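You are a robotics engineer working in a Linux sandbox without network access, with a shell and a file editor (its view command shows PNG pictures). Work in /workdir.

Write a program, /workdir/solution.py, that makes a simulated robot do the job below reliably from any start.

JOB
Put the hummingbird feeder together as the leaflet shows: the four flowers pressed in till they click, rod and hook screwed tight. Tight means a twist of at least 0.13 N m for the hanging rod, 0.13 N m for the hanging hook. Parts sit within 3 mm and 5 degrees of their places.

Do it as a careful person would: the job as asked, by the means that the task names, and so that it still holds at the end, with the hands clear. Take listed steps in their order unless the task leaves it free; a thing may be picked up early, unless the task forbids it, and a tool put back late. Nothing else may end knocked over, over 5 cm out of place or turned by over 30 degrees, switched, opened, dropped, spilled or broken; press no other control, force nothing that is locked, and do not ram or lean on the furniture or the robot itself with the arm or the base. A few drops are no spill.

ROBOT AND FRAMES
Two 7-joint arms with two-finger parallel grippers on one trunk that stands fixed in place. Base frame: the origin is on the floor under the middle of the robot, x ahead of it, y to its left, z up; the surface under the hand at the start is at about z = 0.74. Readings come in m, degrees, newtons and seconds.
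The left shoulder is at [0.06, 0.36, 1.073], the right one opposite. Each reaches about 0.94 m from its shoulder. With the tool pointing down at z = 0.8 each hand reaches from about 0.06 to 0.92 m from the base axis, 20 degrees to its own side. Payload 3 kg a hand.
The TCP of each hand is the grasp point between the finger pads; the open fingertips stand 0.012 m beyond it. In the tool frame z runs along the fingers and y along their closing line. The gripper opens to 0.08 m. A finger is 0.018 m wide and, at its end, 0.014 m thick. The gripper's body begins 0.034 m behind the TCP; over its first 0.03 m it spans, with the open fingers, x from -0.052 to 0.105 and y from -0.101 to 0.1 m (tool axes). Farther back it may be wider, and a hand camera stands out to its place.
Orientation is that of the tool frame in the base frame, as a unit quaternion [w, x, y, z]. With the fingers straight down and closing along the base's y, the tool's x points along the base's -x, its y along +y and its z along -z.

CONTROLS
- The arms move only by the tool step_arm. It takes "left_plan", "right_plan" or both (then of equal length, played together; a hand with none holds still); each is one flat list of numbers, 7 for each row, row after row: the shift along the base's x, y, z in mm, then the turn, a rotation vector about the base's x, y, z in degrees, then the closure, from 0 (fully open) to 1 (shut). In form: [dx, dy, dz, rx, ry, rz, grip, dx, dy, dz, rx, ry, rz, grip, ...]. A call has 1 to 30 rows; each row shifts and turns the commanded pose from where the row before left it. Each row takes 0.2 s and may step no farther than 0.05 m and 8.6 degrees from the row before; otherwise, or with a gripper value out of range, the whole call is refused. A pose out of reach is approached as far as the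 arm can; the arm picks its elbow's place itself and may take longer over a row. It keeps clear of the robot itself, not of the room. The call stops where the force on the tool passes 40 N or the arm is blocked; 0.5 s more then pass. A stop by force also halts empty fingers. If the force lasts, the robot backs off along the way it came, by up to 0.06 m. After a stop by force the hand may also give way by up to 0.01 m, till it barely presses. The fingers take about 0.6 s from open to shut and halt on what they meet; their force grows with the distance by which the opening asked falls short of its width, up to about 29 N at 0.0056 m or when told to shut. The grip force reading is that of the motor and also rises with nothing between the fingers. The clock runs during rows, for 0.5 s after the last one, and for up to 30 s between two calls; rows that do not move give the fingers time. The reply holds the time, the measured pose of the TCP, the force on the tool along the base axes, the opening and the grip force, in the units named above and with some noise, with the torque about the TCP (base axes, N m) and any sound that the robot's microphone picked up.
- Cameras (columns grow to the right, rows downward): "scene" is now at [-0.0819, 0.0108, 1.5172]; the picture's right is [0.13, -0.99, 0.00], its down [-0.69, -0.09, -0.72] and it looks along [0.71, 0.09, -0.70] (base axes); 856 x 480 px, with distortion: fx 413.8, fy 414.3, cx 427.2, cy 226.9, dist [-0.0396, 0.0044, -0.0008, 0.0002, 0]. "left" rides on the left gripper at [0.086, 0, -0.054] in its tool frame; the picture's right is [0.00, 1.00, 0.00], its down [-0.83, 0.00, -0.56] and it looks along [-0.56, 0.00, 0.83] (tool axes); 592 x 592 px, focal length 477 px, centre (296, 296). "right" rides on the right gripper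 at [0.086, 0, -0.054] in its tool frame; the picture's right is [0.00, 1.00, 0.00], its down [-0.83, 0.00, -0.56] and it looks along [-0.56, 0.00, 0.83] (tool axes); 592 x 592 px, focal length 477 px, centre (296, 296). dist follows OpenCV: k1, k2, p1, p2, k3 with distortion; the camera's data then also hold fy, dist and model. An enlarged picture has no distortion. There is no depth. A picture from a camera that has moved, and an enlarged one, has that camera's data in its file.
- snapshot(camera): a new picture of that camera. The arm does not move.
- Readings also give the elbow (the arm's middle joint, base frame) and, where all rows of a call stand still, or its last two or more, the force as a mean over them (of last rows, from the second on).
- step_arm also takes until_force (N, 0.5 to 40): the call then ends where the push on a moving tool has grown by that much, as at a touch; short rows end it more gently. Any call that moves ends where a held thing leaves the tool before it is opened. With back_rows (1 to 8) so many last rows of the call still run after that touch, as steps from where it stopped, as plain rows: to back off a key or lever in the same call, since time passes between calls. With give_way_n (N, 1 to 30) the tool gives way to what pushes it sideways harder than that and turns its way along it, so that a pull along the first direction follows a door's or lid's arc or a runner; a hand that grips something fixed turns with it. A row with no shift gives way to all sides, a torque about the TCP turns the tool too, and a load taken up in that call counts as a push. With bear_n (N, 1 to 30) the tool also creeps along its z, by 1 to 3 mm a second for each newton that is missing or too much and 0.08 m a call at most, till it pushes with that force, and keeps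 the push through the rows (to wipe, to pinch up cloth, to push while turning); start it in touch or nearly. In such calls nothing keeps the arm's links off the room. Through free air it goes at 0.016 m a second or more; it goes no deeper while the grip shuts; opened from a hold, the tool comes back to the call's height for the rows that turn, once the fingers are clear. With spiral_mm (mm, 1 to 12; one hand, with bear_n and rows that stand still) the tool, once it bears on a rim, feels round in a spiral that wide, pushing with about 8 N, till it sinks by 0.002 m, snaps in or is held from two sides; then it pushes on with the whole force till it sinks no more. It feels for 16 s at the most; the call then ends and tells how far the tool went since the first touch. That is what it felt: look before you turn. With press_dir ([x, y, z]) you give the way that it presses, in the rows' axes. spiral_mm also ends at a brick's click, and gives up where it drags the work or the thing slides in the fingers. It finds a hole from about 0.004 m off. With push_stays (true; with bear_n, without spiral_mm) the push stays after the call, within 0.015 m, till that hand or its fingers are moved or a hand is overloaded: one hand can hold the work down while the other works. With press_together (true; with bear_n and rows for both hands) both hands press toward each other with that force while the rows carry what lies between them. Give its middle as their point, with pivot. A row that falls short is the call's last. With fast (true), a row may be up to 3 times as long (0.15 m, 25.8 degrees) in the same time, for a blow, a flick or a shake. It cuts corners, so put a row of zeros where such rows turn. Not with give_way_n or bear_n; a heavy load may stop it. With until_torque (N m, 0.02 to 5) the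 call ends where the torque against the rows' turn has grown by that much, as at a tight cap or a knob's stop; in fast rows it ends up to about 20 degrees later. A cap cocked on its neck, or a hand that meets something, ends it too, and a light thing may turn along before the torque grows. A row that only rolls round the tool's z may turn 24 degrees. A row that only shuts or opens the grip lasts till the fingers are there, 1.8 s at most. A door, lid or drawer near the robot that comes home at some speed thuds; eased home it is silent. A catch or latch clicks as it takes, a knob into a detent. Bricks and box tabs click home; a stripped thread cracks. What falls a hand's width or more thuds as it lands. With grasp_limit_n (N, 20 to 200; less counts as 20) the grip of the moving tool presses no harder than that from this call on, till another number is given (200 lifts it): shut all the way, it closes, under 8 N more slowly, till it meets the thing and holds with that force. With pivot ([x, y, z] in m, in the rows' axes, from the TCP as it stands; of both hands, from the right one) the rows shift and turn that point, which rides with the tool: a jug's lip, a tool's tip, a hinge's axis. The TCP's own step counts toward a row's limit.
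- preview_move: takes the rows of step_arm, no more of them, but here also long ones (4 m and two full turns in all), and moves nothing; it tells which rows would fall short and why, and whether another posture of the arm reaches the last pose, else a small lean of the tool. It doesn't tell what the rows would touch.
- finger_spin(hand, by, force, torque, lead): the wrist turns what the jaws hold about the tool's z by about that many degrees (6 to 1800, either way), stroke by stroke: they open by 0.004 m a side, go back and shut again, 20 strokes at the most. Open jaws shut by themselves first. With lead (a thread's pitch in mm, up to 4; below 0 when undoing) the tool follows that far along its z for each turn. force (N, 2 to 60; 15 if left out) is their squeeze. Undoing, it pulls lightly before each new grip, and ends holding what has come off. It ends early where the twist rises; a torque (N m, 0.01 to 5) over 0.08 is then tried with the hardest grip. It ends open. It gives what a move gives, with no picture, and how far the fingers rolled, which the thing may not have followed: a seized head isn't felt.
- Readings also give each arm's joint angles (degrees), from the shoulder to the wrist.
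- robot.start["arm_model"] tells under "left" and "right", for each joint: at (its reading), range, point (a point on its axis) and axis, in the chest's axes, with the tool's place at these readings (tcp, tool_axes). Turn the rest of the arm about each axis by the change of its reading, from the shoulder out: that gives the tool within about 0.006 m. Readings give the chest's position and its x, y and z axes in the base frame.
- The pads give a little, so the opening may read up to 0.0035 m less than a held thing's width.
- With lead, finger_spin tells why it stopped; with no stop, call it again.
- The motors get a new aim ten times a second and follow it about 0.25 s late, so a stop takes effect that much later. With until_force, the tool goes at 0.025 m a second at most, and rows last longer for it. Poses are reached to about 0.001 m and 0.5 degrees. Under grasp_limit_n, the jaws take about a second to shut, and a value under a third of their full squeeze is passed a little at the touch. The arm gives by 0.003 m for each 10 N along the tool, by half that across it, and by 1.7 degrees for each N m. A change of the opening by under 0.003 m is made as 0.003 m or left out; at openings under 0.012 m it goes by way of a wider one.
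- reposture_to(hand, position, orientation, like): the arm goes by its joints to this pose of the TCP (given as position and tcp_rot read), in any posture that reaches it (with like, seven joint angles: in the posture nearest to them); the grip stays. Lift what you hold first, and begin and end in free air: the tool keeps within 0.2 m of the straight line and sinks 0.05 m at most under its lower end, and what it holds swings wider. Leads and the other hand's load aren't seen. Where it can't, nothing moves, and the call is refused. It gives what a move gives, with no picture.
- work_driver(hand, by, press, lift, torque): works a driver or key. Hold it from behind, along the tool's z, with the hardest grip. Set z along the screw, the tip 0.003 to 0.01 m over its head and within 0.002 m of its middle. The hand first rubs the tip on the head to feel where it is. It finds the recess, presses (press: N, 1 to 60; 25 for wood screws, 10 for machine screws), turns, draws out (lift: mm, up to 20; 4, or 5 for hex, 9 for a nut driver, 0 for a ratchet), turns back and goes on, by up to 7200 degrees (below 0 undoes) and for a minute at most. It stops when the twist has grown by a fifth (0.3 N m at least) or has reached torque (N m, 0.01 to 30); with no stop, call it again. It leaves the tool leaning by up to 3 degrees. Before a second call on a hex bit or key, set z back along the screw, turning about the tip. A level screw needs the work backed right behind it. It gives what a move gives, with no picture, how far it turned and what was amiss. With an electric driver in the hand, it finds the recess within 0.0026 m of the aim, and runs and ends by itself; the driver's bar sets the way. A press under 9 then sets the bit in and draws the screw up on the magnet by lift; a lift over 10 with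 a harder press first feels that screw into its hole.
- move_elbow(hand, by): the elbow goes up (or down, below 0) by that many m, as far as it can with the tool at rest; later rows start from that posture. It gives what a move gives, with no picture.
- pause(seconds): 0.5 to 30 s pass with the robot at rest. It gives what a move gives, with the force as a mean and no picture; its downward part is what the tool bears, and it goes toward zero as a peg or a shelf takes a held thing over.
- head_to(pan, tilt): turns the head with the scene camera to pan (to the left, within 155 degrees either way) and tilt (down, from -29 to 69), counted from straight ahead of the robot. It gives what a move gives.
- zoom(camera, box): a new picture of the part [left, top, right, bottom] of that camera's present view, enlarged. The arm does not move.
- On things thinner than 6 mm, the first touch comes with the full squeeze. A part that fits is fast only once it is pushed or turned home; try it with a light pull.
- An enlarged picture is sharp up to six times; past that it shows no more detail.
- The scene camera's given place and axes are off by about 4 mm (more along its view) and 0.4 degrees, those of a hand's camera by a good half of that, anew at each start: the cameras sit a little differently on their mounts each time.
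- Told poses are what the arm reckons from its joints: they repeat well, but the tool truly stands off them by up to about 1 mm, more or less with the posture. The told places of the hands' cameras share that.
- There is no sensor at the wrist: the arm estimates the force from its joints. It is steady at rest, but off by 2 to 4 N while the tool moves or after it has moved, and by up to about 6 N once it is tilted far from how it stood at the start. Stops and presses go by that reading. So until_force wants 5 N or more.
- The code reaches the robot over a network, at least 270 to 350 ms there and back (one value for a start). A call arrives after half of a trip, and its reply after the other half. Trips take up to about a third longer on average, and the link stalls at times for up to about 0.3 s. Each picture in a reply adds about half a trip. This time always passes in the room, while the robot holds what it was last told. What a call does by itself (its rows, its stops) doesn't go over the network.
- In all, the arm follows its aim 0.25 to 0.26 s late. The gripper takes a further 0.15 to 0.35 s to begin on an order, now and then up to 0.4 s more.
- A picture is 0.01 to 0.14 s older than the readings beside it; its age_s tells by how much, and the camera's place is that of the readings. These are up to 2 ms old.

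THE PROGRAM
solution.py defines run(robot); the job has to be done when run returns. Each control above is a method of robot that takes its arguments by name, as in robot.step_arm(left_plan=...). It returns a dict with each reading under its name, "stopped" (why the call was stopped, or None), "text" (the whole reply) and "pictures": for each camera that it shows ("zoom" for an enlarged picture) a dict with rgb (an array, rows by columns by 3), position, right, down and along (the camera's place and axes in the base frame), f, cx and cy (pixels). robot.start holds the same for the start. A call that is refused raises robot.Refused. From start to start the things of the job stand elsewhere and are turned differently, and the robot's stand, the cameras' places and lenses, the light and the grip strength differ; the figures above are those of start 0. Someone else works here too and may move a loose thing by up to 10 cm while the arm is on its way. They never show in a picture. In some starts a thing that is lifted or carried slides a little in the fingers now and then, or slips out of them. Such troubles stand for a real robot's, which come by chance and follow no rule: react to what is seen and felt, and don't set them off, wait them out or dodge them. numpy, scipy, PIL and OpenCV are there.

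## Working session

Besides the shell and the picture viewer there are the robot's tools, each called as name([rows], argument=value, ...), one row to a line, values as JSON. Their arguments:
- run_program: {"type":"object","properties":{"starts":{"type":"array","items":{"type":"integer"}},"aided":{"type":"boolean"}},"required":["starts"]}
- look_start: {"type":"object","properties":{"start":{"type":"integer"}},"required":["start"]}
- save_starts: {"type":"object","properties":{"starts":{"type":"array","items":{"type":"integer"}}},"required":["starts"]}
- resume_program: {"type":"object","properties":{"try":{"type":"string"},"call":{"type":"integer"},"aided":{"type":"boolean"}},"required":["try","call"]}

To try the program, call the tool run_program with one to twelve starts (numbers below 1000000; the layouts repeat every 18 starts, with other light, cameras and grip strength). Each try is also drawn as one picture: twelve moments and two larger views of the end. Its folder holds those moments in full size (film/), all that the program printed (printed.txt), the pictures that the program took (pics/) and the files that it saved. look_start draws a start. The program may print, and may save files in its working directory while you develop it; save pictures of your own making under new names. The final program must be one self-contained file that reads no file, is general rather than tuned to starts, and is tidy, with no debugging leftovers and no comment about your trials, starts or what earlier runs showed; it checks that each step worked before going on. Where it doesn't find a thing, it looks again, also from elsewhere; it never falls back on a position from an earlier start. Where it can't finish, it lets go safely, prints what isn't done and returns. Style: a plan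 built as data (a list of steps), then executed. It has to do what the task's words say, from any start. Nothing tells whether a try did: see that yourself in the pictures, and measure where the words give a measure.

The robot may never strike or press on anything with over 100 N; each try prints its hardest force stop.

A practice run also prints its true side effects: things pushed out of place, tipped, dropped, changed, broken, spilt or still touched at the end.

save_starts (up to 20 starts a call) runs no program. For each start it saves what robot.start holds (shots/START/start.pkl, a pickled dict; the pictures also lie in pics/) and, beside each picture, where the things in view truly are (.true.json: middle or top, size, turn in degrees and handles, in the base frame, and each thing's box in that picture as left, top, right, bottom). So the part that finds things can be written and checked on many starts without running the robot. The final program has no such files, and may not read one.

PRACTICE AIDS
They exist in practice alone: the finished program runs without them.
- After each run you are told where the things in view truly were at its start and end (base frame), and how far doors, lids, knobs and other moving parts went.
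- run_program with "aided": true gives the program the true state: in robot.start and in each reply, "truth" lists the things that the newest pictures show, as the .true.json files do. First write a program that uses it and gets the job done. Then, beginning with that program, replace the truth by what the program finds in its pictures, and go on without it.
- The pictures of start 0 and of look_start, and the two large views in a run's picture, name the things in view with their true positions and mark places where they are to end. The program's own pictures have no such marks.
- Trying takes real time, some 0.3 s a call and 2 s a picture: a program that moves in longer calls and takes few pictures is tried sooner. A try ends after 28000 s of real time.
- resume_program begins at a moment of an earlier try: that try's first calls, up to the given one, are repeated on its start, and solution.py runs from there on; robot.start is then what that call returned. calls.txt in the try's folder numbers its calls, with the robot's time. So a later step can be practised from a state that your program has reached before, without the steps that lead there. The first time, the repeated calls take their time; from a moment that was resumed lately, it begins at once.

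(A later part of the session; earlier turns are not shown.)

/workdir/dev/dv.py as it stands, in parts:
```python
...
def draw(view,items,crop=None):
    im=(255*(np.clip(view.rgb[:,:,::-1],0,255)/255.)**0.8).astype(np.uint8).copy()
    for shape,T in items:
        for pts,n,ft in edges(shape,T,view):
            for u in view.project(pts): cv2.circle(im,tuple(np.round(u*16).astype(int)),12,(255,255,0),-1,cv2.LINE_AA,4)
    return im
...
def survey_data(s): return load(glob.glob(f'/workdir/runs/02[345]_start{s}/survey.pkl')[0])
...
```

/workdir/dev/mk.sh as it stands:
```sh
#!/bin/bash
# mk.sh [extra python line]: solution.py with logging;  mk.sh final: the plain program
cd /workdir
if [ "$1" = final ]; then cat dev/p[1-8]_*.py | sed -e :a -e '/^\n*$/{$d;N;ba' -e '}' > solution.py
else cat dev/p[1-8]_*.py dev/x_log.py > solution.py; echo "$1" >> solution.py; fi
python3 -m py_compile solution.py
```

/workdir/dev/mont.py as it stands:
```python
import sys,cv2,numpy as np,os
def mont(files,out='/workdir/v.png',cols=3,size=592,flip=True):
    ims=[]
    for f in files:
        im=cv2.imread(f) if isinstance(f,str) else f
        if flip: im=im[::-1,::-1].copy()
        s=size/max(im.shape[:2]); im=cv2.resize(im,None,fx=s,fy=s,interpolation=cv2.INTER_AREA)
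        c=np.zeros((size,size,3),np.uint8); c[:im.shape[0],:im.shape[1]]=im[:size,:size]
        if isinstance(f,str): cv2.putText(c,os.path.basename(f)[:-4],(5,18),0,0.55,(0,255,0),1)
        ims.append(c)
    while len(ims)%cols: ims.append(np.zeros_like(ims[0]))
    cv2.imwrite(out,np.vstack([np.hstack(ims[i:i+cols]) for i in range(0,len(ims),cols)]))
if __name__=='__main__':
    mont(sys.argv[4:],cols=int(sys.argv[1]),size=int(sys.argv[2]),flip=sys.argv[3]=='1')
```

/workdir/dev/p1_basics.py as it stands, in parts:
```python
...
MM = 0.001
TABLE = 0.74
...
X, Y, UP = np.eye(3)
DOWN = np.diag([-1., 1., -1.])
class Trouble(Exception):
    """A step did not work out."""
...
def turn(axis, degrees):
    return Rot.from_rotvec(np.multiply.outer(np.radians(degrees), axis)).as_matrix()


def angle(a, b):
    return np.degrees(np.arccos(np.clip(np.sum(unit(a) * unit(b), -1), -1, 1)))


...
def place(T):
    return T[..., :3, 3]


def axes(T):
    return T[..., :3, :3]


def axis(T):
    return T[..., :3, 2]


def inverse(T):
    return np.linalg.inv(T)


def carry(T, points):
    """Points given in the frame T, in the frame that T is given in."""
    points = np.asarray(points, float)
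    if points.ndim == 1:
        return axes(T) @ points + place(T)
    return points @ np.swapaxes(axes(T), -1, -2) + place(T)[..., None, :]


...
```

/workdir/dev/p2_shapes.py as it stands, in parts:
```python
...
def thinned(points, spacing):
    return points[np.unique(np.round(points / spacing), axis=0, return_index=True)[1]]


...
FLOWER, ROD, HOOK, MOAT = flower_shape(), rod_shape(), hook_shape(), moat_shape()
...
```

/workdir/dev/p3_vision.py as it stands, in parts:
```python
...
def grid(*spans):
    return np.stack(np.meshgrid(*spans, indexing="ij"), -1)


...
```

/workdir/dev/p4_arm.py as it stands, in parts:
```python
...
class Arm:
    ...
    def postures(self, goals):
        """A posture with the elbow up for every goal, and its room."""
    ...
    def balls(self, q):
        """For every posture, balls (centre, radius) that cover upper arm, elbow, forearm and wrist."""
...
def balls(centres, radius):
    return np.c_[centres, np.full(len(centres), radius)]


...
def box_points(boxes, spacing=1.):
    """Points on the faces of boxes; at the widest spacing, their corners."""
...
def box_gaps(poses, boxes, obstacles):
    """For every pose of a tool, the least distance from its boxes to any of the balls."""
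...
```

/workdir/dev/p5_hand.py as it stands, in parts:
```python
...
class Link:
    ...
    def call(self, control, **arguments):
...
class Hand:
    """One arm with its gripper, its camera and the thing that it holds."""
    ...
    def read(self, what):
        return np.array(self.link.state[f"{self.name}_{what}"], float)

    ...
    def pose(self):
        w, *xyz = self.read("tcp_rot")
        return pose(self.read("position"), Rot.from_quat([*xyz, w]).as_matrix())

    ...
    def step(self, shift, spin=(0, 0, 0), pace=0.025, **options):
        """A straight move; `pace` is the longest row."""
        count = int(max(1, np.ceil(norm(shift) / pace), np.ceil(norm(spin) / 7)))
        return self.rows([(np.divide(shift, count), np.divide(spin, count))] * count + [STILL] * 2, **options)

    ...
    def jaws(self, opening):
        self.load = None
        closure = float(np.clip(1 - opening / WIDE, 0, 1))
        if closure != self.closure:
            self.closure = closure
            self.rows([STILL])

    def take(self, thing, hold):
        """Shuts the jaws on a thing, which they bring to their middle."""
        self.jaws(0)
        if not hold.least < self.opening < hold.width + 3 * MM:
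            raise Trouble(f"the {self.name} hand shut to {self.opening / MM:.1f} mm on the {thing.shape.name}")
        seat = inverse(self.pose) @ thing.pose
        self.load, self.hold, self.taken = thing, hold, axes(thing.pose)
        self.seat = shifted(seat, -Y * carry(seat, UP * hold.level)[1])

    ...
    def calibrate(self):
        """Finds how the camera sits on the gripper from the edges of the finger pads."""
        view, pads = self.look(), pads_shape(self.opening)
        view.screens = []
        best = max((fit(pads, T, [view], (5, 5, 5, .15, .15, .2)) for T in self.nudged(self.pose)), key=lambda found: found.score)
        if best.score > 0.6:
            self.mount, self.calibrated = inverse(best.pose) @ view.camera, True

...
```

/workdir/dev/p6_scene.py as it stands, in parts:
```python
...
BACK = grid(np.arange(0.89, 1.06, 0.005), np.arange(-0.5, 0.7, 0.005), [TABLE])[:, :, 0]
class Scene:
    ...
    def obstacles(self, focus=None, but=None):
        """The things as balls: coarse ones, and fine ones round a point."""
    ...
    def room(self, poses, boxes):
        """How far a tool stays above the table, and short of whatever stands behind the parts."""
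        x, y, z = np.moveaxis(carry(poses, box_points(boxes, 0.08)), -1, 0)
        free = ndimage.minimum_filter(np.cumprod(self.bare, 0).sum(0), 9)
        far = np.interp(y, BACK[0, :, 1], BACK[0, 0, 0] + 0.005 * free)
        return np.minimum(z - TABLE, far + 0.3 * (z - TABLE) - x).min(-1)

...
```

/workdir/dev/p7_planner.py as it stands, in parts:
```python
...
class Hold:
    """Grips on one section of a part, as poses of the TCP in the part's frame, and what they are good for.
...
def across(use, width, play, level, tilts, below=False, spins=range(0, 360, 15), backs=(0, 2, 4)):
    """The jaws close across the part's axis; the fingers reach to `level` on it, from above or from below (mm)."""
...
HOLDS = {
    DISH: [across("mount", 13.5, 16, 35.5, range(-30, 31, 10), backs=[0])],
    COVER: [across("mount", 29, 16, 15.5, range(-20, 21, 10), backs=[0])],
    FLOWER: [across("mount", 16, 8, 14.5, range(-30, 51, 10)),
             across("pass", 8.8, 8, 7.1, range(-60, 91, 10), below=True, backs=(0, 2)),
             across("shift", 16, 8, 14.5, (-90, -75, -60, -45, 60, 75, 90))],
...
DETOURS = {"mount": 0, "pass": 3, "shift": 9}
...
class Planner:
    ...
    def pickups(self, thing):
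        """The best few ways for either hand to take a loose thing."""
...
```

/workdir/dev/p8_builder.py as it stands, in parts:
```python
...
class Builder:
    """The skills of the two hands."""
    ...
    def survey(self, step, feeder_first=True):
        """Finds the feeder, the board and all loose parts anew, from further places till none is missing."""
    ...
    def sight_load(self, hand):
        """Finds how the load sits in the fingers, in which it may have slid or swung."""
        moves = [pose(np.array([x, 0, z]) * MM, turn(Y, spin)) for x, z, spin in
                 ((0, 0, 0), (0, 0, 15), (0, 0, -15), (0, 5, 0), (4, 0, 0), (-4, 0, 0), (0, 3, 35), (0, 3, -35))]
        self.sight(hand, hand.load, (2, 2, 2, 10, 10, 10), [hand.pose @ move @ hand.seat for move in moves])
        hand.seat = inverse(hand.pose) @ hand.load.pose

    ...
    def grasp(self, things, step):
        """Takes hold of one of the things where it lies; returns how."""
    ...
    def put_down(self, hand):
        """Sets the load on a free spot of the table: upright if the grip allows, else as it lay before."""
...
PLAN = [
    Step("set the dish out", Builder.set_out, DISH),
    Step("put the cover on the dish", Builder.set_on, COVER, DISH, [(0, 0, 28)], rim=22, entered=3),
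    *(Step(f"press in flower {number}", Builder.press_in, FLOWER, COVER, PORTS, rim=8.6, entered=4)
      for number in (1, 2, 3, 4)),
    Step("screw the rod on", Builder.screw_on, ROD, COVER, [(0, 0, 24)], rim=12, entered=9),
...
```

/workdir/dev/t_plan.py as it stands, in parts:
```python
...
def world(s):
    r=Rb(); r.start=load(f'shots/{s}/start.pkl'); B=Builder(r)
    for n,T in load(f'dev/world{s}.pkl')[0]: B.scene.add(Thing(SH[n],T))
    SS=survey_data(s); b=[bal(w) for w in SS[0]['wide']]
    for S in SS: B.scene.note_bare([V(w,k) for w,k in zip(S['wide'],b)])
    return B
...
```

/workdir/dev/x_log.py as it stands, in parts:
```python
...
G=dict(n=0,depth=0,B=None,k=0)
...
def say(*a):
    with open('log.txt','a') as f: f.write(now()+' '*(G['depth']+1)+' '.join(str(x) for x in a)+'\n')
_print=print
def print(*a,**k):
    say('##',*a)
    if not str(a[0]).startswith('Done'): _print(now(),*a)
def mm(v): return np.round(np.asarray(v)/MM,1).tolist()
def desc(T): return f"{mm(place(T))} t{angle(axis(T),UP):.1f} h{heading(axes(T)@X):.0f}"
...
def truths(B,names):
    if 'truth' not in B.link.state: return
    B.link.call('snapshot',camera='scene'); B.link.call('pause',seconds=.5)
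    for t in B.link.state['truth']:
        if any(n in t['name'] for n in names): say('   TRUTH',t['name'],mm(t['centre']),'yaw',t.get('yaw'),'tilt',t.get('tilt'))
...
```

```bash
cd /workdir; for s in 3 4 6 9; do echo "=== $s"; grep -v "travel\|add \|overlook" runs/037_start$s/log.txt | cut -c1-220; done; cat dev/t_plan.py; cat dev/dv.py
```

```text
=== 3
[   2    0.0] survey 
[   8    7.0]  find_feeder  -> (False, [])
[  12   16.2]  find_feeder  -> (False, [])
[  28   16.2] pickup  -> right shift hold4 cost 11.8 [793.3, -183.9, 760.5] t97.5 h-94
[  31   34.5] sight right hook 0.93 moved(tool) [-0.5, 0.5, 0.5] 1.0deg [792.9, -183.7, 760.4] t98.5 h-94
[  35   42.0] take hook -> 17.4
[  37   44.7] sight right hook 0.95 moved(tool) [0.0, -0.1, 0.1] 0.7deg [791.7, -184.0, 810.1] t99.2 h-94
[  37   44.7] put_down right
[  37   44.7]   park left
[  44   62.4] survey 
[  49   68.5]  find_feeder  -> (False, [])
[  53   76.2]  find_feeder  -> (False, [])
[  79  100.0]  find_feeder  -> (False, [])
[  81  100.0]  meeting right hook -> cost 1.5
[  81  100.0]  meeting right hook -> cost 1.6
[  81  100.0]  meeting left hook -> cost 1.3
[  81  100.0] pickup  -> right pass hold2 cost 5.8 [558.4, 100.0, 752.5] t97.9 h-139
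[  84  109.8] sight right hook 0.63 moved(tool) [-1.9, -0.8, 2.1] 0.1deg [557.6, 101.9, 750.5] t97.9 h-139
[  88  117.5] take hook -> 20.8
[  90  120.2] sight right hook 0.73 moved(tool) [0.7, 0.0, -1.1] 0.2deg [558.0, 101.2, 801.2] t98.1 h-139
[  90  120.2] hand_over right
[  90  120.2]  meeting right hook -> cost 1.6
[  95  131.9]  sight right hook 0.90 moved(tool) [0.3, -0.1, -0.1] 0.1deg [638.3, -150.3, 900.0] t40.0 h-167
[  96  131.9]  sight left hook 0.71 moved(tool) [-0.3, 0.3, 3.5] 1.7deg [636.0, -152.4, 898.0] t41.4 h-167
[ 100  140.1]  take hook -> 3.8
[ 103  143.5] sight left hook 0.85 moved(tool) [-0.9, 1.2, 0.3] 2.4deg [636.6, -153.3, 897.9] t39.1 h-165
[ 103  143.5] HELD [0.6, -0.4, 53.7] t177.4 h179 0.0036
[ 105  146.1]    TRUTH hanging hook [650.0, -137.0, 922.0] yaw -166.0 tilt 40
[ 105  146.1] put_down left
[ 112  158.3]    TRUTH hanging hook [559.0, 120.0, 770.0] yaw 140.0 tilt 0
=== 4
[   2    0.0] survey 
[   8    7.0]  find_feeder  -> (False, [])
[  12   15.0]  find_feeder  -> (False, [])
[  26   15.0] pickup  -> right shift hold4 cost 16.4 [806.5, -223.4, 750.9] t89.9 h-78
[  29   30.2] sight right hook 0.93 moved(tool) [0.8, 0.8, -7.3] 0.2deg [805.9, -224.2, 758.1] t89.7 h-78
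[  33   37.4] take hook -> 16.3
[  35   40.0] sight right hook 0.93 moved(tool) [0.8, 0.9, 6.5] 4.7deg [804.3, -225.1, 802.7] t94.4 h-77
[  35   40.0] put_down right
[  35   40.0]   park left
[  40   52.1]    ~ step_arm right {'until_force': 6} stopped in row 3 (right hand): force F [0.2, -0.8, 2.7] at [564.6, 93.7, 773.8]
[  40   52.1] ## the hook slipped out of the right hand
[  40   52.1] recover 
[  40   52.1] survey 
[  45   59.5]  find_feeder  -> (False, [])
[  49   67.2]  find_feeder  -> (False, [])
[  63   67.2]  meeting left hook -> cost 1.3
[  63   67.2]  meeting right hook -> cost 1.5
[  63   67.2] pickup  -> left pass hold2 cost 5.8 [555.1, 72.4, 752.5] t97.8 h-17
[  66   84.2] sight left hook 0.69 moved(tool) [-0.2, 0.9, 0.8] 0.4deg [555.7, 72.0, 751.5] t97.4 h-17
[  70   91.4] take hook -> 20.8
[  72   94.0] sight left hook 0.63 moved(tool) [-0.0, 0.5, -0.2] 1.5deg [555.5, 72.2, 801.2] t98.3 h-16
[  72   94.0] hand_over left
[  72   94.0]  meeting left hook -> cost 1.3
[  77  103.9]  sight left hook 0.90 moved(tool) [-1.0, 0.1, 0.9] 0.8deg [634.6, -30.8, 900.2] t39.3 h-12
[  78  103.9]  sight right hook 0.83 moved(tool) [1.0, 0.7, 1.7] 0.6deg [633.6, -29.1, 899.5] t39.0 h-12
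[  82  111.7]  take hook -> 3.8
[  85  114.7] sight right hook 0.83 moved(tool) [0.9, -0.3, 1.4] 6.1deg [634.9, -29.3, 897.3] t33.9 h-16
[  85  114.7] HELD [-2.5, -0.5, 54.7] t173.9 h-179 0.0038
[  87  117.0]    TRUTH hanging hook [646.0, -44.0, 922.0] yaw -12.0 tilt 39
[  87  117.0] put_down right
[  87  117.0]   park left
[  90  124.2]    ~ step_arm right {'until_force': 6} stopped in row 3 (right hand): force F [-0.3, -0.2, 0.5] at [566.9, 102.8, 794.7]
[  94  128.9]    TRUTH hanging hook [563.0, 99.0, 770.0] yaw 40.0 tilt 0
=== 6
[   2    0.0] survey 
[   8    7.4]  find_feeder  -> (False, [])
[  12   16.0]  find_feeder  -> (False, [])
[  26   16.0] pickup  -> right shift hold4 cost 16.7 [753.1, -185.8, 752.6] t98.3 h-30
[  30   36.6] sight right hook 0.94 moved(tool) [2.8, 0.3, -5.5] 1.3deg [752.4, -186.0, 758.1] t97.0 h-31
[  34   44.5] take hook -> 16.3
[  36   47.2] sight right hook 0.91 moved(tool) [2.1, -1.2, 5.0] 3.0deg [748.6, -184.6, 803.5] t100.0 h-31
[  36   47.2] put_down right
[  36   47.2]   park left
[  39   56.3]     ~ reposture_to right {} heard: thud | stopped (right hand): the held thing left the tool F [-2.2, 2.7, 1.2] at [637.3, 30.8, 971.3]
[  39   56.3] ## the hook slipped out of the right hand
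[  39   56.3] recover 
[  39   56.3] survey 
[  44   62.5]  find_feeder  -> (False, [])
[  48   70.1]  find_feeder  -> (False, [])
[  68   90.7]  find_feeder  -> (False, [])
[  72   90.7] pickup  -> left shift hold4 cost 11.6 [649.5, 21.4, 753.4] t101.5 h72
[  75  100.6] sight left hook 0.84 moved(tool) [-0.1, -0.5, 0.5] 0.2deg [648.9, 21.5, 753.0] t101.3 h72
[  79  108.2] take hook -> 16.0
[  80  109.5]   ~ step_arm left {} stopped in row 3 (left hand): the held thing left the tool F [0.2, 0.7, -0.5] at [659.7, 17.4, 786.5]
[  80  109.5] ## the hook slipped out of the left hand
[  80  109.5] recover 
[  81  111.4] survey 
[  86  120.2]  find_feeder  -> (False, [])
[  90  128.2]  find_feeder  -> (False, [])
[ 104  128.2] pickup  -> left shift hold4 cost 11.6 [651.9, 26.6, 753.3] t100.7 h74
[ 107  147.4] sight left hook 0.85 moved(tool) [-0.1, -1.1, 0.4] 0.2deg [650.8, 27.0, 753.0] t100.6 h73
[ 111  155.2] take hook -> 16.3
[ 113  158.0] sight left hook 0.87 moved(tool) [2.3, 1.3, 4.8] 2.9deg [651.8, 28.9, 796.4] t103.6 h75
[ 113  158.0] put_down left
[ 115  163.1]    ~ step_arm left {'until_force': 6} stopped in row 3 (left hand): force F [-0.4, 0.9, 3.4] at [584.8, 94.6, 773.6]
[ 117  166.1] survey 
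[ 122  173.0]  find_feeder  -> (False, [])
[ 126  180.5]  find_feeder  -> (False, [])
[ 140  180.5]  meeting right hook -> cost 1.6
[ 140  180.5]  meeting right hook -> cost 2.1
[ 140  180.5]  meeting left hook -> cost 1.4
[ 140  180.5]  meeting left hook -> cost 1.6
[ 140  180.5] pickup  -> right pass hold2 cost 5.3 [575.8, 100.3, 753.3] t101.4 h73
[ 141  198.2]  park left
[ 144  204.4] sight right hook 0.61 moved(tool) [-1.9, -2.1, 1.8] 0.3deg [577.1, 97.9, 751.6] t101.6 h73
[ 147  210.7] take hook -> 21.1
[ 149  213.5] sight right hook 0.70 moved(tool) [0.6, -0.2, -0.8] 0.5deg [577.0, 98.1, 802.4] t101.6 h73
[ 149  213.5] hand_over right
[ 149  213.5]  meeting right hook -> cost 1.6
[ 155  229.2]  sight right hook 0.71 moved(tool) [-1.2, 0.4, 0.6] 0.8deg [645.5, -148.3, 900.8] t39.6 h180
[ 156  229.2]  sight left hook 0.81 moved(tool) [-0.6, -0.8, 2.3] 1.2deg [646.5, -150.7, 899.9] t40.4 h-180
[ 160  238.6]  take hook -> 3.7
[ 163  242.0] sight left hook 0.92 moved(tool) [0.1, -0.2, 0.7] 0.6deg [646.7, -151.1, 899.3] t40.0 h180
[ 163  242.0] HELD [-0.4, 0.7, 54.0] t179.0 h1 0.0037
[ 165  244.8]    TRUTH hanging hook [646.0, -132.0, 923.0] yaw 180.0 tilt 40
[ 165  244.8] put_down left
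[ 171  255.2]    TRUTH hanging hook [576.0, 100.0, 770.0] yaw 90.0 tilt 0
=== 9
[   2    0.0] survey 
[   8    7.3]  find_feeder  -> (False, [])
[  12   15.7]  find_feeder  -> (False, [])
[  26   15.7] pickup  -> right shift hold4 cost 11.7 [777.8, -256.1, 753.6] t100.8 h78
[  29   32.8] sight right hook 0.77 moved(tool) [-1.5, -0.7, 0.5] 1.0deg [778.7, -254.9, 752.9] t99.9 h78
[  32   38.8] take hook -> 17.1
[  34   41.4] sight right hook 0.78 moved(tool) [-0.7, 0.2, 0.6] 1.9deg [778.2, -254.2, 803.0] t101.6 h79
[  34   41.4] put_down right
[  34   41.4]   park left
[  41   57.5] survey 
[  46   64.8]  find_feeder  -> (False, [])
[  50   72.6]  find_feeder  -> (False, [])
[  64   72.6]  meeting right hook -> cost 1.5
[  64   72.6]  meeting left hook -> cost 1.7
[  64   72.6]  meeting right hook -> cost 1.6
[  64   72.6]  meeting left hook -> cost 1.2
[  64   72.6] pickup  -> right pass hold2 cost 5.7 [615.7, 99.2, 752.6] t97.9 h122
[  65   88.2]  park left
[  68   94.0] sight right hook 0.63 moved(tool) [-1.3, 0.4, 0.2] 0.2deg [616.7, 100.1, 752.5] t98.1 h122
[  72  101.7] take hook -> 20.6
[  74  104.3] sight right hook 0.75 moved(tool) [0.6, 0.1, -0.1] 0.3deg [616.0, 100.0, 801.9] t98.2 h122
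[  74  104.3] hand_over right
[  74  104.3]  meeting right hook -> cost 1.7
[  78  115.7]  sight right hook 0.84 moved(tool) [0.2, -0.1, 0.3] 0.1deg [646.3, -29.9, 970.3] t40.1 h163
[  79  115.7]  sight left hook 0.81 moved(tool) [0.1, -0.9, 1.6] 0.9deg [645.9, -31.6, 969.5] t39.7 h164
[  83  123.6]  take hook -> 3.5
[  86  127.2] sight left hook 0.77 moved(tool) [-1.8, 0.1, 0.9] 1.6deg [646.5, -32.3, 968.5] t40.8 h164
[  86  127.2] HELD [-0.7, 0.3, 54.8] t178.1 h-0 0.0035
[  88  129.8]    TRUTH hanging hook [659.0, -16.0, 992.0] yaw 164.0 tilt 40
[  88  129.8] put_down left
[  94  142.3]    TRUTH hanging hook [606.0, 101.0, 770.0] yaw -25.0 tilt 0
import sys,time; exec(open('/workdir/dev/dv.py').read())
SH={s.name:s for s in (FLOWER,ROD,HOOK,MOAT,COVER,DISH,BOARD)}
class Rb: pass
def world(s):
    r=Rb(); r.start=load(f'shots/{s}/start.pkl'); B=Builder(r)
    for n,T in load(f'dev/world{s}.pkl')[0]: B.scene.add(Thing(SH[n],T))
    SS=survey_data(s); b=[bal(w) for w in SS[0]['wide']]
    for S in SS: B.scene.note_bare([V(w,k) for w,k in zip(S['wide'],b)])
    return B
if __name__=='__main__':
  for s in map(int,sys.argv[1:]):
    B=world(s); sc=B.scene; out=f'{s:2d}'; t0=time.time()
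    for step in PLAN:
        seats=B.seats(step)
        w=B.planner.pickup([t for t in sc.loose if t.shape is step.shape],seats)
        if w is None: out+=f' | {step.shape.name} NONE'; t=[t for t in sc.loose if t.shape is step.shape][0]
        else:
            t=w.thing; T=t.pose@w.grip
            #.delivery(w.hand,w.hold,inverse(w.grip),seats) if w.use=='mount' else B.planner.meeting(w.hand,t.shape,w.hold,inverse(w.grip))
            gap=box_gaps(T[None],w.hold.boxes,sc.obstacles(t.middle,but=t))[0]
            if w.cost>3: out+=f" | {t.shape.name[:2]}{angle(axis(t.pose),UP):.0f} {w.hand.name[0]}{dict(mount='',shift='S').get(w.use,'P')}{HOLDS[t.shape].index(w.hold)} t{angle(axis(T),-UP):.0f} g{min(gap/MM,99):.0f} {w.cost:.1f}"
        sc.loose.remove(t); t.pose=seats[0]; sc.feeder.append(t)
        if step.shape is DISH: 0 and f' {place(t.pose)[:2].round(2)}'
    print(out,round(time.time()-t0),flush=True)
import sys,pickle,glob,os
sys.path.insert(0,'/workdir/dev')
for f in sorted(glob.glob('/workdir/dev/p[1-8]_*.py')): exec(compile(open(f).read(),f,'exec'))
from mont import mont
np.set_printoptions(precision=4,suppress=True,linewidth=160)
def load(f): return pickle.load(open(f,'rb'))
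def draw(view,items,crop=None):
    im=(255*(np.clip(view.rgb[:,:,::-1],0,255)/255.)**0.8).astype(np.uint8).copy()
    for shape,T in items:
        for pts,n,ft in edges(shape,T,view):
            for u in view.project(pts): cv2.circle(im,tuple(np.round(u*16).astype(int)),12,(255,255,0),-1,cv2.LINE_AA,4)
    return im
def V(d,b=1.): return View(d['pic'],d['camera'],d['screens'],b)
def bal(d):
    im=cv2.blur(d['pic']['rgb'][:400].astype(np.float32),(5,5))+1; return TABLE_HUE/np.median((im/im[...,1:2]).reshape(-1,3),0)
def survey_data(s): return load(glob.glob(f'/workdir/runs/02[345]_start{s}/survey.pkl')[0])
def scatter(sets,xr,yr,size=560,step=.2,xs=None):
    im=np.full((size,size,3),255,np.uint8); f=lambda x,y:(((np.asarray(x)-xr[0])/(xr[1]-xr[0])*size).astype(int),(size-(np.asarray(y)-yr[0])/(yr[1]-yr[0])*size).astype(int))
    for x in np.arange(xr[0],xr[1],xs or step): u=int(f(x,0)[0]); cv2.line(im,(u,0),(u,size),(220,220,220)); cv2.putText(im,f'{x:.1f}',(u,size-4),0,.35,(0,0,0))
    for y in np.arange(yr[0],yr[1],step): v=int(f(0,y)[1]); cv2.line(im,(0,v),(size,v),(220,220,220)); cv2.putText(im,f'{y:.1f}',(0,v),0,.35,(0,0,0))
    for x,y,c in sets:
        u,v=f(x,y); k=(u>=0)&(u<size)&(v>=0)&(v<size); im[v[k],u[k]]=c
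    return im
SHAPES={s.name:s for s in (FLOWER,ROD,HOOK,MOAT,COVER,DISH,BOARD)}
def undump(f):
    d=load(f); out=[]
    for vs in d['views']:
        o=[]
        for w in vs:
            v=View.__new__(View); v.__dict__.update(w); v.rgb=cv2.imdecode(w['rgb'],1).astype(np.float32)/.8; v.features={}; o.append(v)
        out.append(o)
    d['views']=out; return d
def mm(v): return np.round(np.asarray(v)/MM,1).tolist()
def desc(T): return f"{mm(place(T))} t{angle(axis(T),UP):.1f} h{heading(axes(T)@X):.0f}"
class Rb: pass
class Un(pickle.Unpickler):
    def persistent_load(s,p): return SHAPES[p[1]] if p[0]=='shape' else HOLDS[SHAPES[p[1]]][p[2]] if p[0]=='hold' else s.link if p[0]=='link' else globals()[p[1]]
def state(run,k):
    r=Rb(); r.start=load(f"/workdir/shots/{int(run.split('start')[1])%18}/start.pkl"); link=Link(r); u=Un(open(f'/workdir/runs/{run}/state{k}.pkl','rb')); u.link=link
    B=Builder.__new__(Builder); B.link=link; B.scene,B.hands,link.state['arm_model'],n=u.load(); B.planner=Planner(B.scene,B.hands); B.other=B.planner.other
    return B
def put(hand,T,q=None):
    if q is None: q=hand.arm.postures(T)[0][0]
    x,y,z,w=Rot.from_matrix(axes(T)).as_quat(); hand.link.state.update({hand.name+'_position':place(T),hand.name+'_tcp_rot':[w,x,y,z],hand.name+'_joint angles':q})
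```

```bash
cd /workdir; python3 - <<'E'
import cv2,numpy as np,glob
fs=[sorted(glob.glob(f'runs/037_start{s}/v*_sight_hook.jpg'))[0] for s in (0,2,5,8,3,4,6,9)]
ims=[cv2.resize(cv2.imread(f),(480,480)) for f in fs]
cv2.imwrite('/tmp/m.png',np.vstack([np.hstack(ims[:4]),np.hstack(ims[4:])]))
E
```

```text
(no output)
```

View /tmp/m.png

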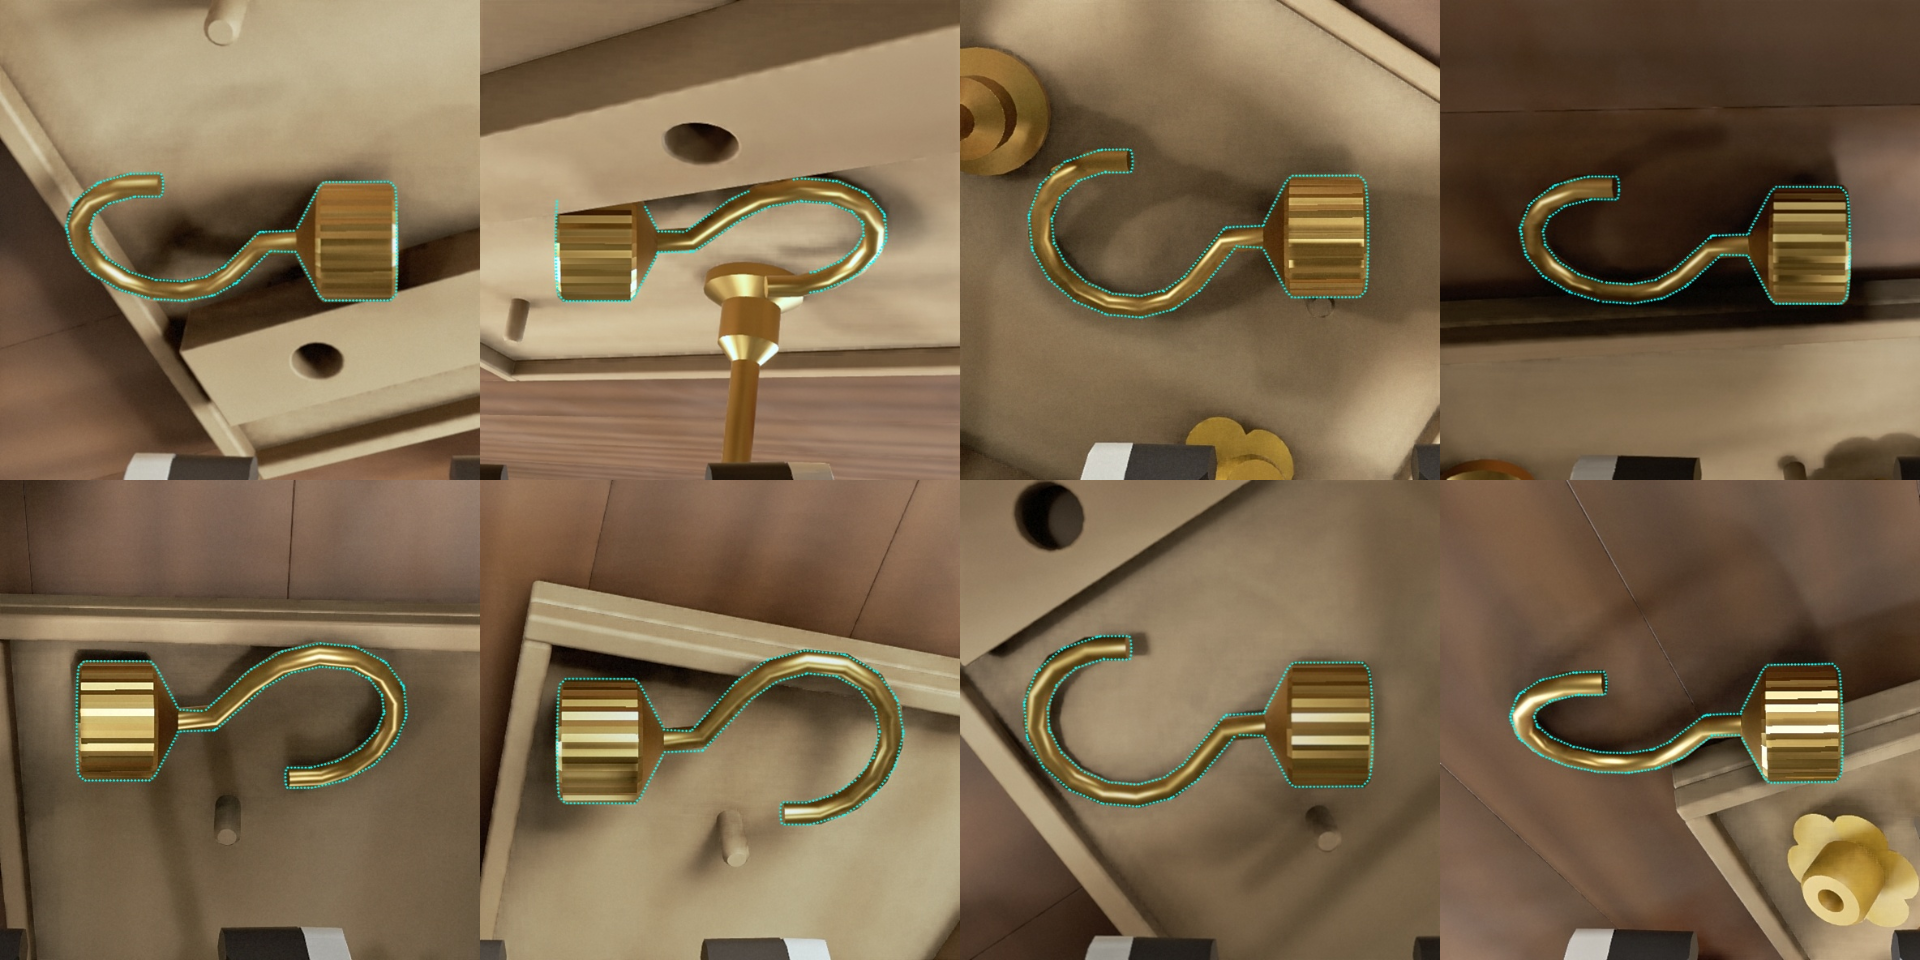

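```bash
cd /workdir; export OMP_NUM_THREADS=1 OPENBLAS_NUM_THREADS=1; cat > dev/t_hook.py <<'E'
exec(open('/workdir/dev/t_plan.py').read().split("if __name__")[0])
def through(use,bearings):
    bearing,face,flip,tilt,depth=grid(bearings,(-90,90),(0,180),(-20,-10,0,10,20),(1.5,2.5,4)).reshape(-1,5).T
    frames=pose(UP*43*MM,turn(Y,-bearing))@pose(X*13.2*MM,turn(X,face)@turn(UP,90+flip))
    grips=frames@pose(R=turn(Y,tilt))@pose(np.outer(depth-12,UP)*MM)
    return Hold(use,7.6,5.4,grips,(4-depth)*.6+(tilt/15)**2,43)
def endwise():
    spin,roll,lean,depth=grid(range(0,360,10),(90,270),(-8,-4,0,4,8),(2,3.5,5)).reshape(-1,4).T
    grips=pose(UP*30*MM,turn(UP,spin)@turn(Y,90)@turn(UP,roll)@turn(X,lean))@pose(np.outer(12-depth,UP)*MM,DOWN)
    return Hold('shift',60,7,grips,(5-depth)*.5,30)
HOLDS[HOOK]+= [through('shift',range(-50,151,10)),endwise(),across('shift',21.8,7,4,(-90,-75,-60,-45,45,60,75,90),spins=range(0,360,10),backs=(0,2,4))]
for s in map(int,sys.argv[1:]):
    B=world(s); sc=B.scene
    t=[t for t in sc.loose if t.shape is HOOK][0]; sc.loose=[t]
    b=inverse(sc.board.pose)
    out=f'{s:2d} {mm(place(t.pose))} t{angle(axis(t.pose),UP):.0f} loopn {min(angle(axes(t.pose)[:,1],UP),angle(axes(t.pose)[:,1],-UP)):.0f} onboard {np.round(carry(b@t.pose,UP*.007)/MM)} '
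    ws=B.planner.pickups(t)
    for k,h in enumerate(HOLDS[HOOK]):
        w=min([w for w in ws if w.hold is h],key=lambda w:w.cost,default=None)
        if w:
            T=t.pose@w.grip; gap=min(box_gaps(T[None],h.boxes,sc.obstacles(t.middle,but=t))[0],sc.room(T[None],h.boxes)[0])
            out+=f'| h{k} {w.cost-DETOURS[h.use]:.1f} t{angle(axis(T),-UP):.0f} g{gap/MM:.1f} '
    print(out,flush=True)
E
python3 dev/t_hook.py 0 1 2 3 4 5 6 7 8 > /tmp/a.txt & python3 dev/t_hook.py 9 10 11 12 13 14 15 16 17 > /tmp/b.txt; wait; cat /tmp/a.txt /tmp/b.txt
```

```text
 0 [717.2, -84.7, 759.2] t91 loopn 11 onboard [-58. -14.  19.] | h4 1.7 t19 g3.6 | h5 2.7 t10 g4.1 
 1 [670.3, -218.6, 748.0] t0 loopn 90 onboard [ 84. -61.  15.] | h0 0.8 t0 g28.5 | h3 0.6 t15 g28.5 | h5 3.3 t70 g14.3 | h7 6.7 t45 g0.9 
 2 [716.2, 0.0, 761.0] t100 loopn 15 onboard [ 10. -14.  20.] | h4 1.0 t12 g4.9 | h5 3.8 t5 g3.3 
 3 [792.9, -183.3, 760.5] t97 loopn 17 onboard [93. 55. 20.] | h1 3.9 t9 g2.6 | h2 3.2 t6 g3.0 | h4 0.7 t17 g8.9 | h5 3.8 t15 g3.3 | h6 4.1 t6 g2.6 | h7 6.2 t9 g0.8 
 4 [804.8, -223.5, 758.9] t90 loopn 11 onboard [90. 64. 19.] | h1 2.8 t9 g3.6 | h2 5.5 t13 g1.5 | h4 0.6 t1 g8.2 | h5 3.8 t1 g3.3 | h6 4.0 t1 g2.6 | h7 3.5 t9 g2.6 
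 5 [782.3, -154.1, 760.6] t98 loopn 17 onboard [62. 45. 20.] | h4 0.6 t9 g8.4 | h5 6.5 t7 g0.9 | h6 2.2 t5 g3.8 
 6 [751.7, -185.6, 760.6] t98 loopn 17 onboard [56. 14. 20.] | h2 6.4 t15 g1.1 | h4 0.6 t17 g8.7 | h5 5.2 t8 g2.0 
 7 [613.3, -185.4, 750.7] t84 loopn 7 onboard [  96. -116.   11.] | h1 1.1 t2 g3.0 | h2 1.7 t16 g4.3 | h4 0.7 t7 g8.5 | h5 7.3 t16 g0.8 | h6 11.1 t24 g0.6 | h7 1.2 t7 g4.4 
 8 [834.0, -159.4, 752.6] t98 loopn 16 onboard [ 68. 100.  12.] | h4 0.8 t16 g7.6 | h5 3.3 t9 g3.5 | h6 1.8 t4 g2.8 
 9 [778.8, -255.9, 753.6] t101 loopn 14 onboard [123.  52.  12.] | h4 0.7 t18 g6.5 | h5 3.0 t4 g3.4 
10 [637.2, -108.1, 751.8] t94 loopn 27 onboard [ 16. -97.  11.] | h4 0.6 t6 g5.9 | h5 5.6 t8 g3.2 | h6 2.3 t6 g3.1 
11 [851.0, -215.6, 750.7] t84 loopn 6 onboard [127. 111.  11.] | h1 2.0 t2 g3.0 | h4 1.6 t10 g8.6 | h6 7.7 t15 g1.3 | h7 1.2 t9 g4.6 
12 [837.5, -148.8, 750.6] t86 loopn 24 onboard [108. 100.  11.] 
13 [763.2, 61.7, 750.7] t84 loopn 6 onboard [-141.   24.   11.] | h1 1.2 t2 g3.1 | h2 2.0 t16 g4.5 | h4 0.8 t9 g5.9 | h6 1.6 t6 g3.7 | h7 3.5 t6 g2.2 
14 [721.6, -13.8, 748.0] t0 loopn 90 onboard [-20. -64.  15.] | h0 0.5 t0 g28.5 | h3 0.6 t15 g28.7 | h5 3.5 t71 g10.8 | h7 3.3 t60 g3.5 
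15 [767.6, -152.3, 748.0] t0 loopn 90 onboard [68. 34. 15.] | h0 0.6 t0 g29.5 | h3 0.6 t15 g29.7 | h7 1.6 t45 g5.4 
16 [739.4, -131.8, 760.5] t98 loopn 17 onboard [53.  3. 20.] | h2 7.2 t15 g0.8 | h4 0.6 t12 g9.9 | h5 4.9 t7 g2.2 
17 [711.4, -314.4, 752.6] t98 loopn 17 onboard [128. -17.  12.] | h4 0.6 t17 g8.7 | h5 6.2 t8 g0.9 | h6 1.5 t5 g4.0 
```

```bash
cd /workdir; export OMP_NUM_THREADS=1 OPENBLAS_NUM_THREADS=1; cat > /tmp/t.py <<'E'
src=open('/workdir/dev/t_hook.py').read().split("for s in map")[0]; exec(src)
B=world(12); sc=B.scene; t=[t for t in sc.loose if t.shape is HOOK][0]; sc.loose=[t]
print(desc(t.pose),axis(t.pose),desc(sc.board.pose))
free = ndimage.minimum_filter(np.cumprod(sc.bare, 0).sum(0), 9); print(np.c_[BACK[0,::6,1],BACK[0,0,0]+.005*free[::6]].T.round(2))
obst=sc.obstacles(t.middle,but=t); own=balls(thinned(t.cloud,3*MM),0)
for k,h in enumerate(HOLDS[HOOK]):
    P=t.pose@h.grips; ok=angle(axis(P),-UP)<78; P=P[ok]
    if not len(P): continue
    r=sc.room(P,h.boxes); g=box_gaps(P,h.boxes,obst); z=carry(P,box_points(h.boxes))[...,2].min(1)-TABLE
    a=(z>.5*MM); b=a&(g>.75*MM); c=b&(r>.5*MM); print(k,len(P),a.sum(),b.sum(),c.sum(), (B.hands[1].arm.postures(P[b])[1]>3).sum() if b.any() else 0, (r[b].max()/MM).round(1) if b.any() else '')
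ims=[]
for s in (12,11,8):
    S=survey_data(s)[0]; ims+= [cv2.resize(draw(V(w,bal(w)),[]),(592,592)) for w in S['wide']]
cv2.imwrite('/tmp/m.png',np.vstack([np.hstack(ims[0::2]),np.hstack(ims[1::2])]))
E
python3 /tmp/t.py
```

```text
[837.5, -148.8, 750.6] t86.1 h-159 [-0.3298  0.9415  0.0688] [735.5, -34.0, 740.0] t0.0 h-90
[[-0.5  -0.47 -0.44 -0.41 -0.38 -0.35 -0.32 -0.29 -0.26 -0.23 -0.2  -0.17 -0.14 -0.11 -0.08 -0.05 -0.02  0.01  0.04  0.07  0.1   0.13  0.16  0.19  0.22  0.25
   0.28  0.31  0.34  0.37  0.4   0.43  0.46  0.49  0.52  0.55  0.58  0.61  0.64  0.67]
 [ 0.89  0.89  0.89  0.89  1.06  1.06  1.06  1.06  1.06  1.06  1.06  1.06  1.06  1.06  1.06  1.06  1.06  1.06  0.98  0.98  0.98  0.98  0.97  0.97  0.96  0.96
   0.96  0.95  0.95  0.94  0.94  0.94  0.94  0.96  0.89  0.89  0.89  0.89  0.89  0.89]]
1 128 18 0 0 0 
2 135 5 0 0 0 
3 2 0 0 0 0 
4 56 32 32 32 0 17.6
5 630 515 59 59 0 9.2
6 480 165 6 6 0 3.6
7 384 27 0 0 0 
```

look_start(start=12)

```text
clock: 0.0
left_position: [0.5886, 0.2562, 1.0863]
left_tcp_rot: [-0.001, 0.0, 1.0, 0.0]
left_force: [0.0, 0.0, 0.0]
left_wrist_torque: [-0.01, 0.0, 0.0]
left_opening: 0.08
left_finger_force: 0.1
left_joint angles: [4.1, -2.1, 7.0, 118.8, 0.3, 63.4, 10.9]
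left_elbow: [0.1291, 0.3451, 1.3921]
right_position: [0.616, -0.2118, 1.0564]
right_tcp_rot: [0.0, 0.0, 1.0, 0.0]
right_force: [0.1, 0.0, 0.0]
right_wrist_torque: [-0.01, 0.0, -0.01]
right_opening: 0.08
right_finger_force: 0.0
right_joint angles: [9.6, 5.5, 5.5, 113.9, -0.6, 60.6, 15.3]
right_elbow: [0.1691, -0.334, 1.3801]
chest position: [-0.0001, -0.0, 1.073]
chest axes: [[1.0, 0.0, 0.0], [0.0, 1.0, 0.0], [0.0, 0.0, 1.0]]
head pan, tilt: [17.2, 46.0]
pictures: runs/038_start12/pics/000_scene.png, runs/038_start12/pics/000_right.png, runs/038_start12/pics/000_left.png
```

View /tmp/m.png

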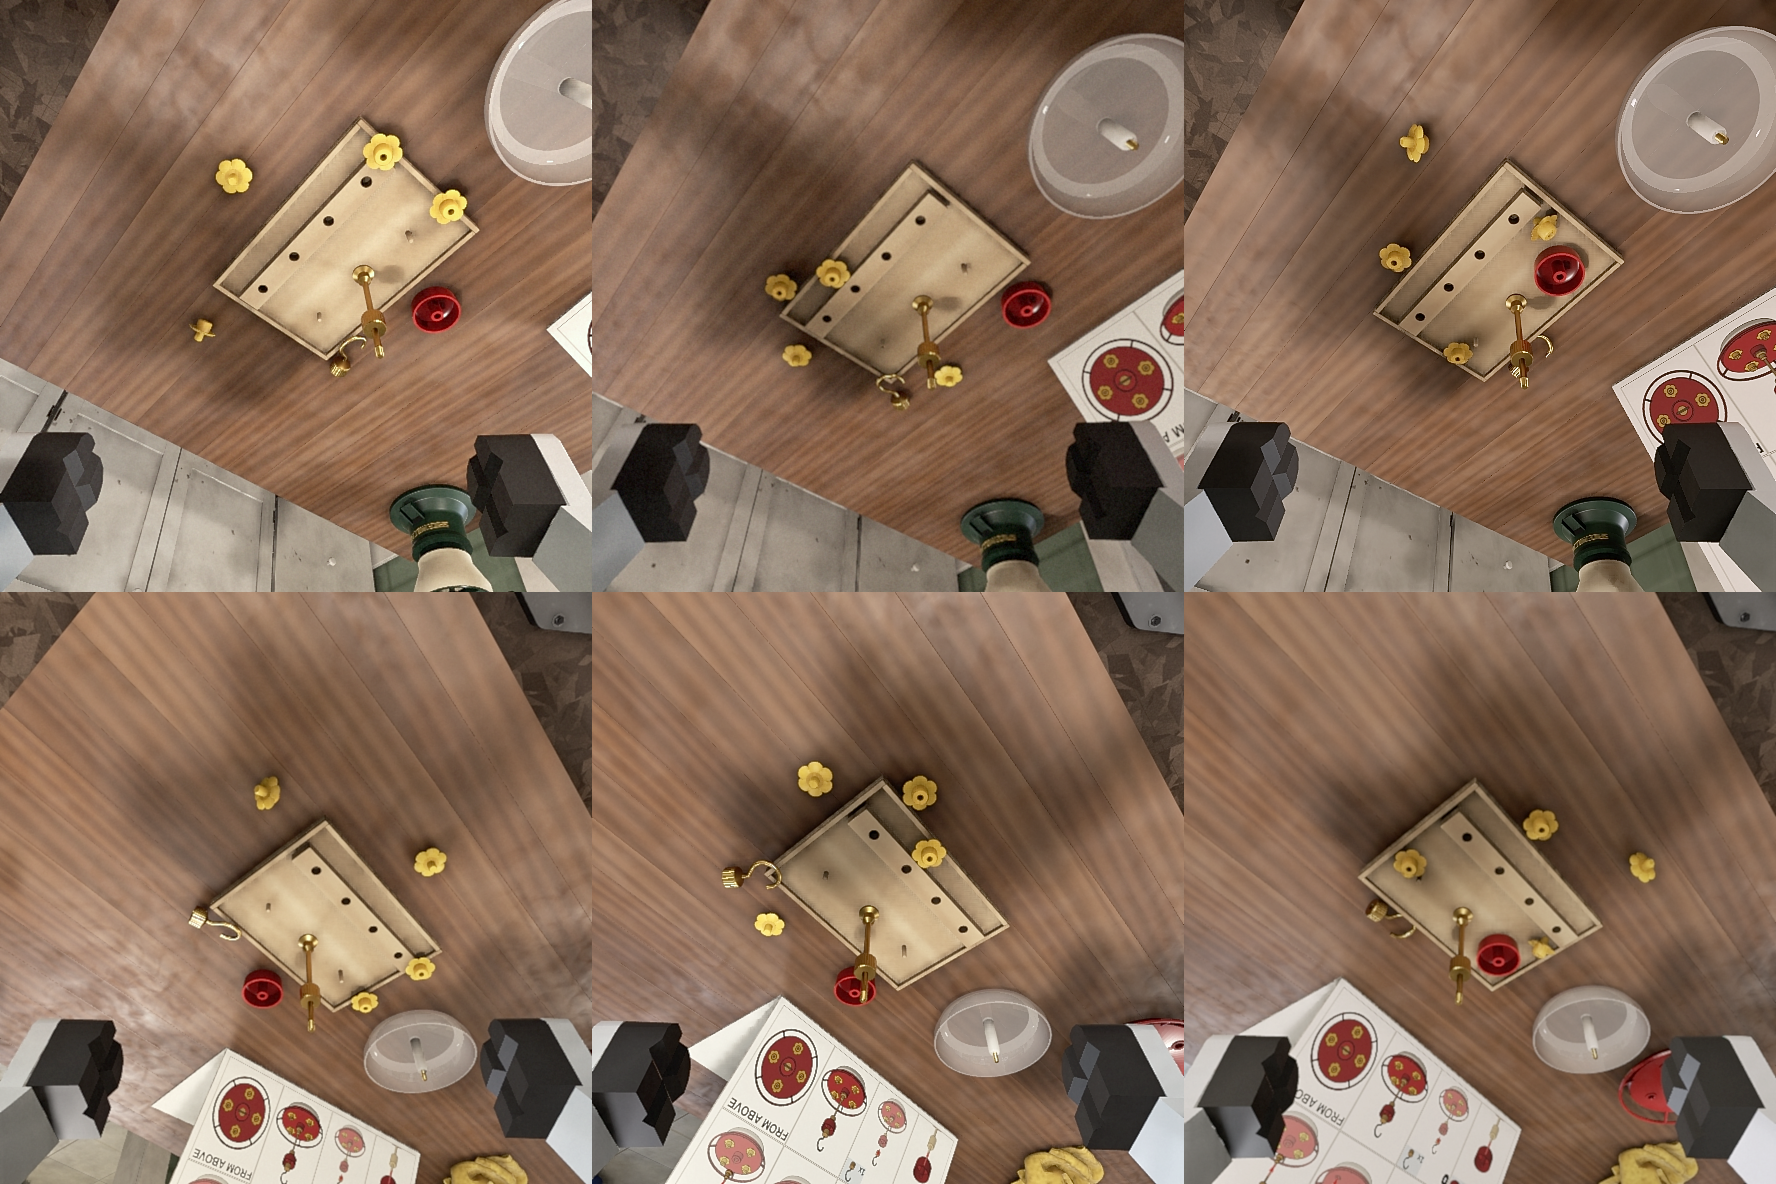

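```bash
cd /workdir; cp -r dev dev_tmp 2>/dev/null; mkdir -p dev/bak3; cp dev/p[1-8]_*.py dev/bak3/; rm -rf dev_tmp; cat > dev/e4.py <<'E'
def through(use,bearings):
    bearing,face,flip,tilt,depth=grid(bearings,(-90,90),(0,180),(-20,-10,0,10,20),(1.5,2.5,4)).reshape(-1,5).T
    frames=pose(UP*43*MM,turn(Y,-bearing))@pose(X*13.2*MM,turn(X,face)@turn(UP,90+flip))
    grips=frames@pose(R=turn(Y,tilt))@pose(np.outer(depth-12,UP)*MM)
    h=Hold(use,7.6,5.4,grips,(4-depth)*.6+(tilt/15)**2,43); h.least=1.5*MM; return h
HOLDS[HOOK][1:]=[through('shift',range(-50,151,10))]
def take(self, thing, hold):
    self.jaws(0); say('shut',self.opening)
    if not hold.least < self.opening < hold.width + 3 * MM: raise Trouble(f"shut to {self.opening / MM:.1f}")
    self.load, self.hold, self.taken = thing, hold, axes(thing.pose); self.seat = inverse(self.pose) @ thing.pose
Hand.take=take
def run(robot):
    B=Builder(robot); G['B']=B; step=PLAN[-1]
    Builder.seats=lambda s,st: pose([[.55,.15,.911]])
    for h in B.hands: h.calibrate()
    try:
        B.survey(step); way=B.grasp([t for t in B.scene.loose if t.shape is HOOK],step); h=way.hand
        say('grip',desc(way.grip)); h.step(UP*.05,pace=.008); B.sight_load(h); say('open',h.opening)
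        B.link.call('pause',seconds=4); B.sight_load(h); say('open',h.opening); B.put_down(h); truths(B,['hook']); _print('OK')
    except Trouble as t: print(t)
    except SystemExit: pass
    except Exception: _print(traceback.format_exc()[-900:])
LIMIT=200
E
dev/mk.sh "$(cat dev/e4.py)"
```

```text
(no output)
```

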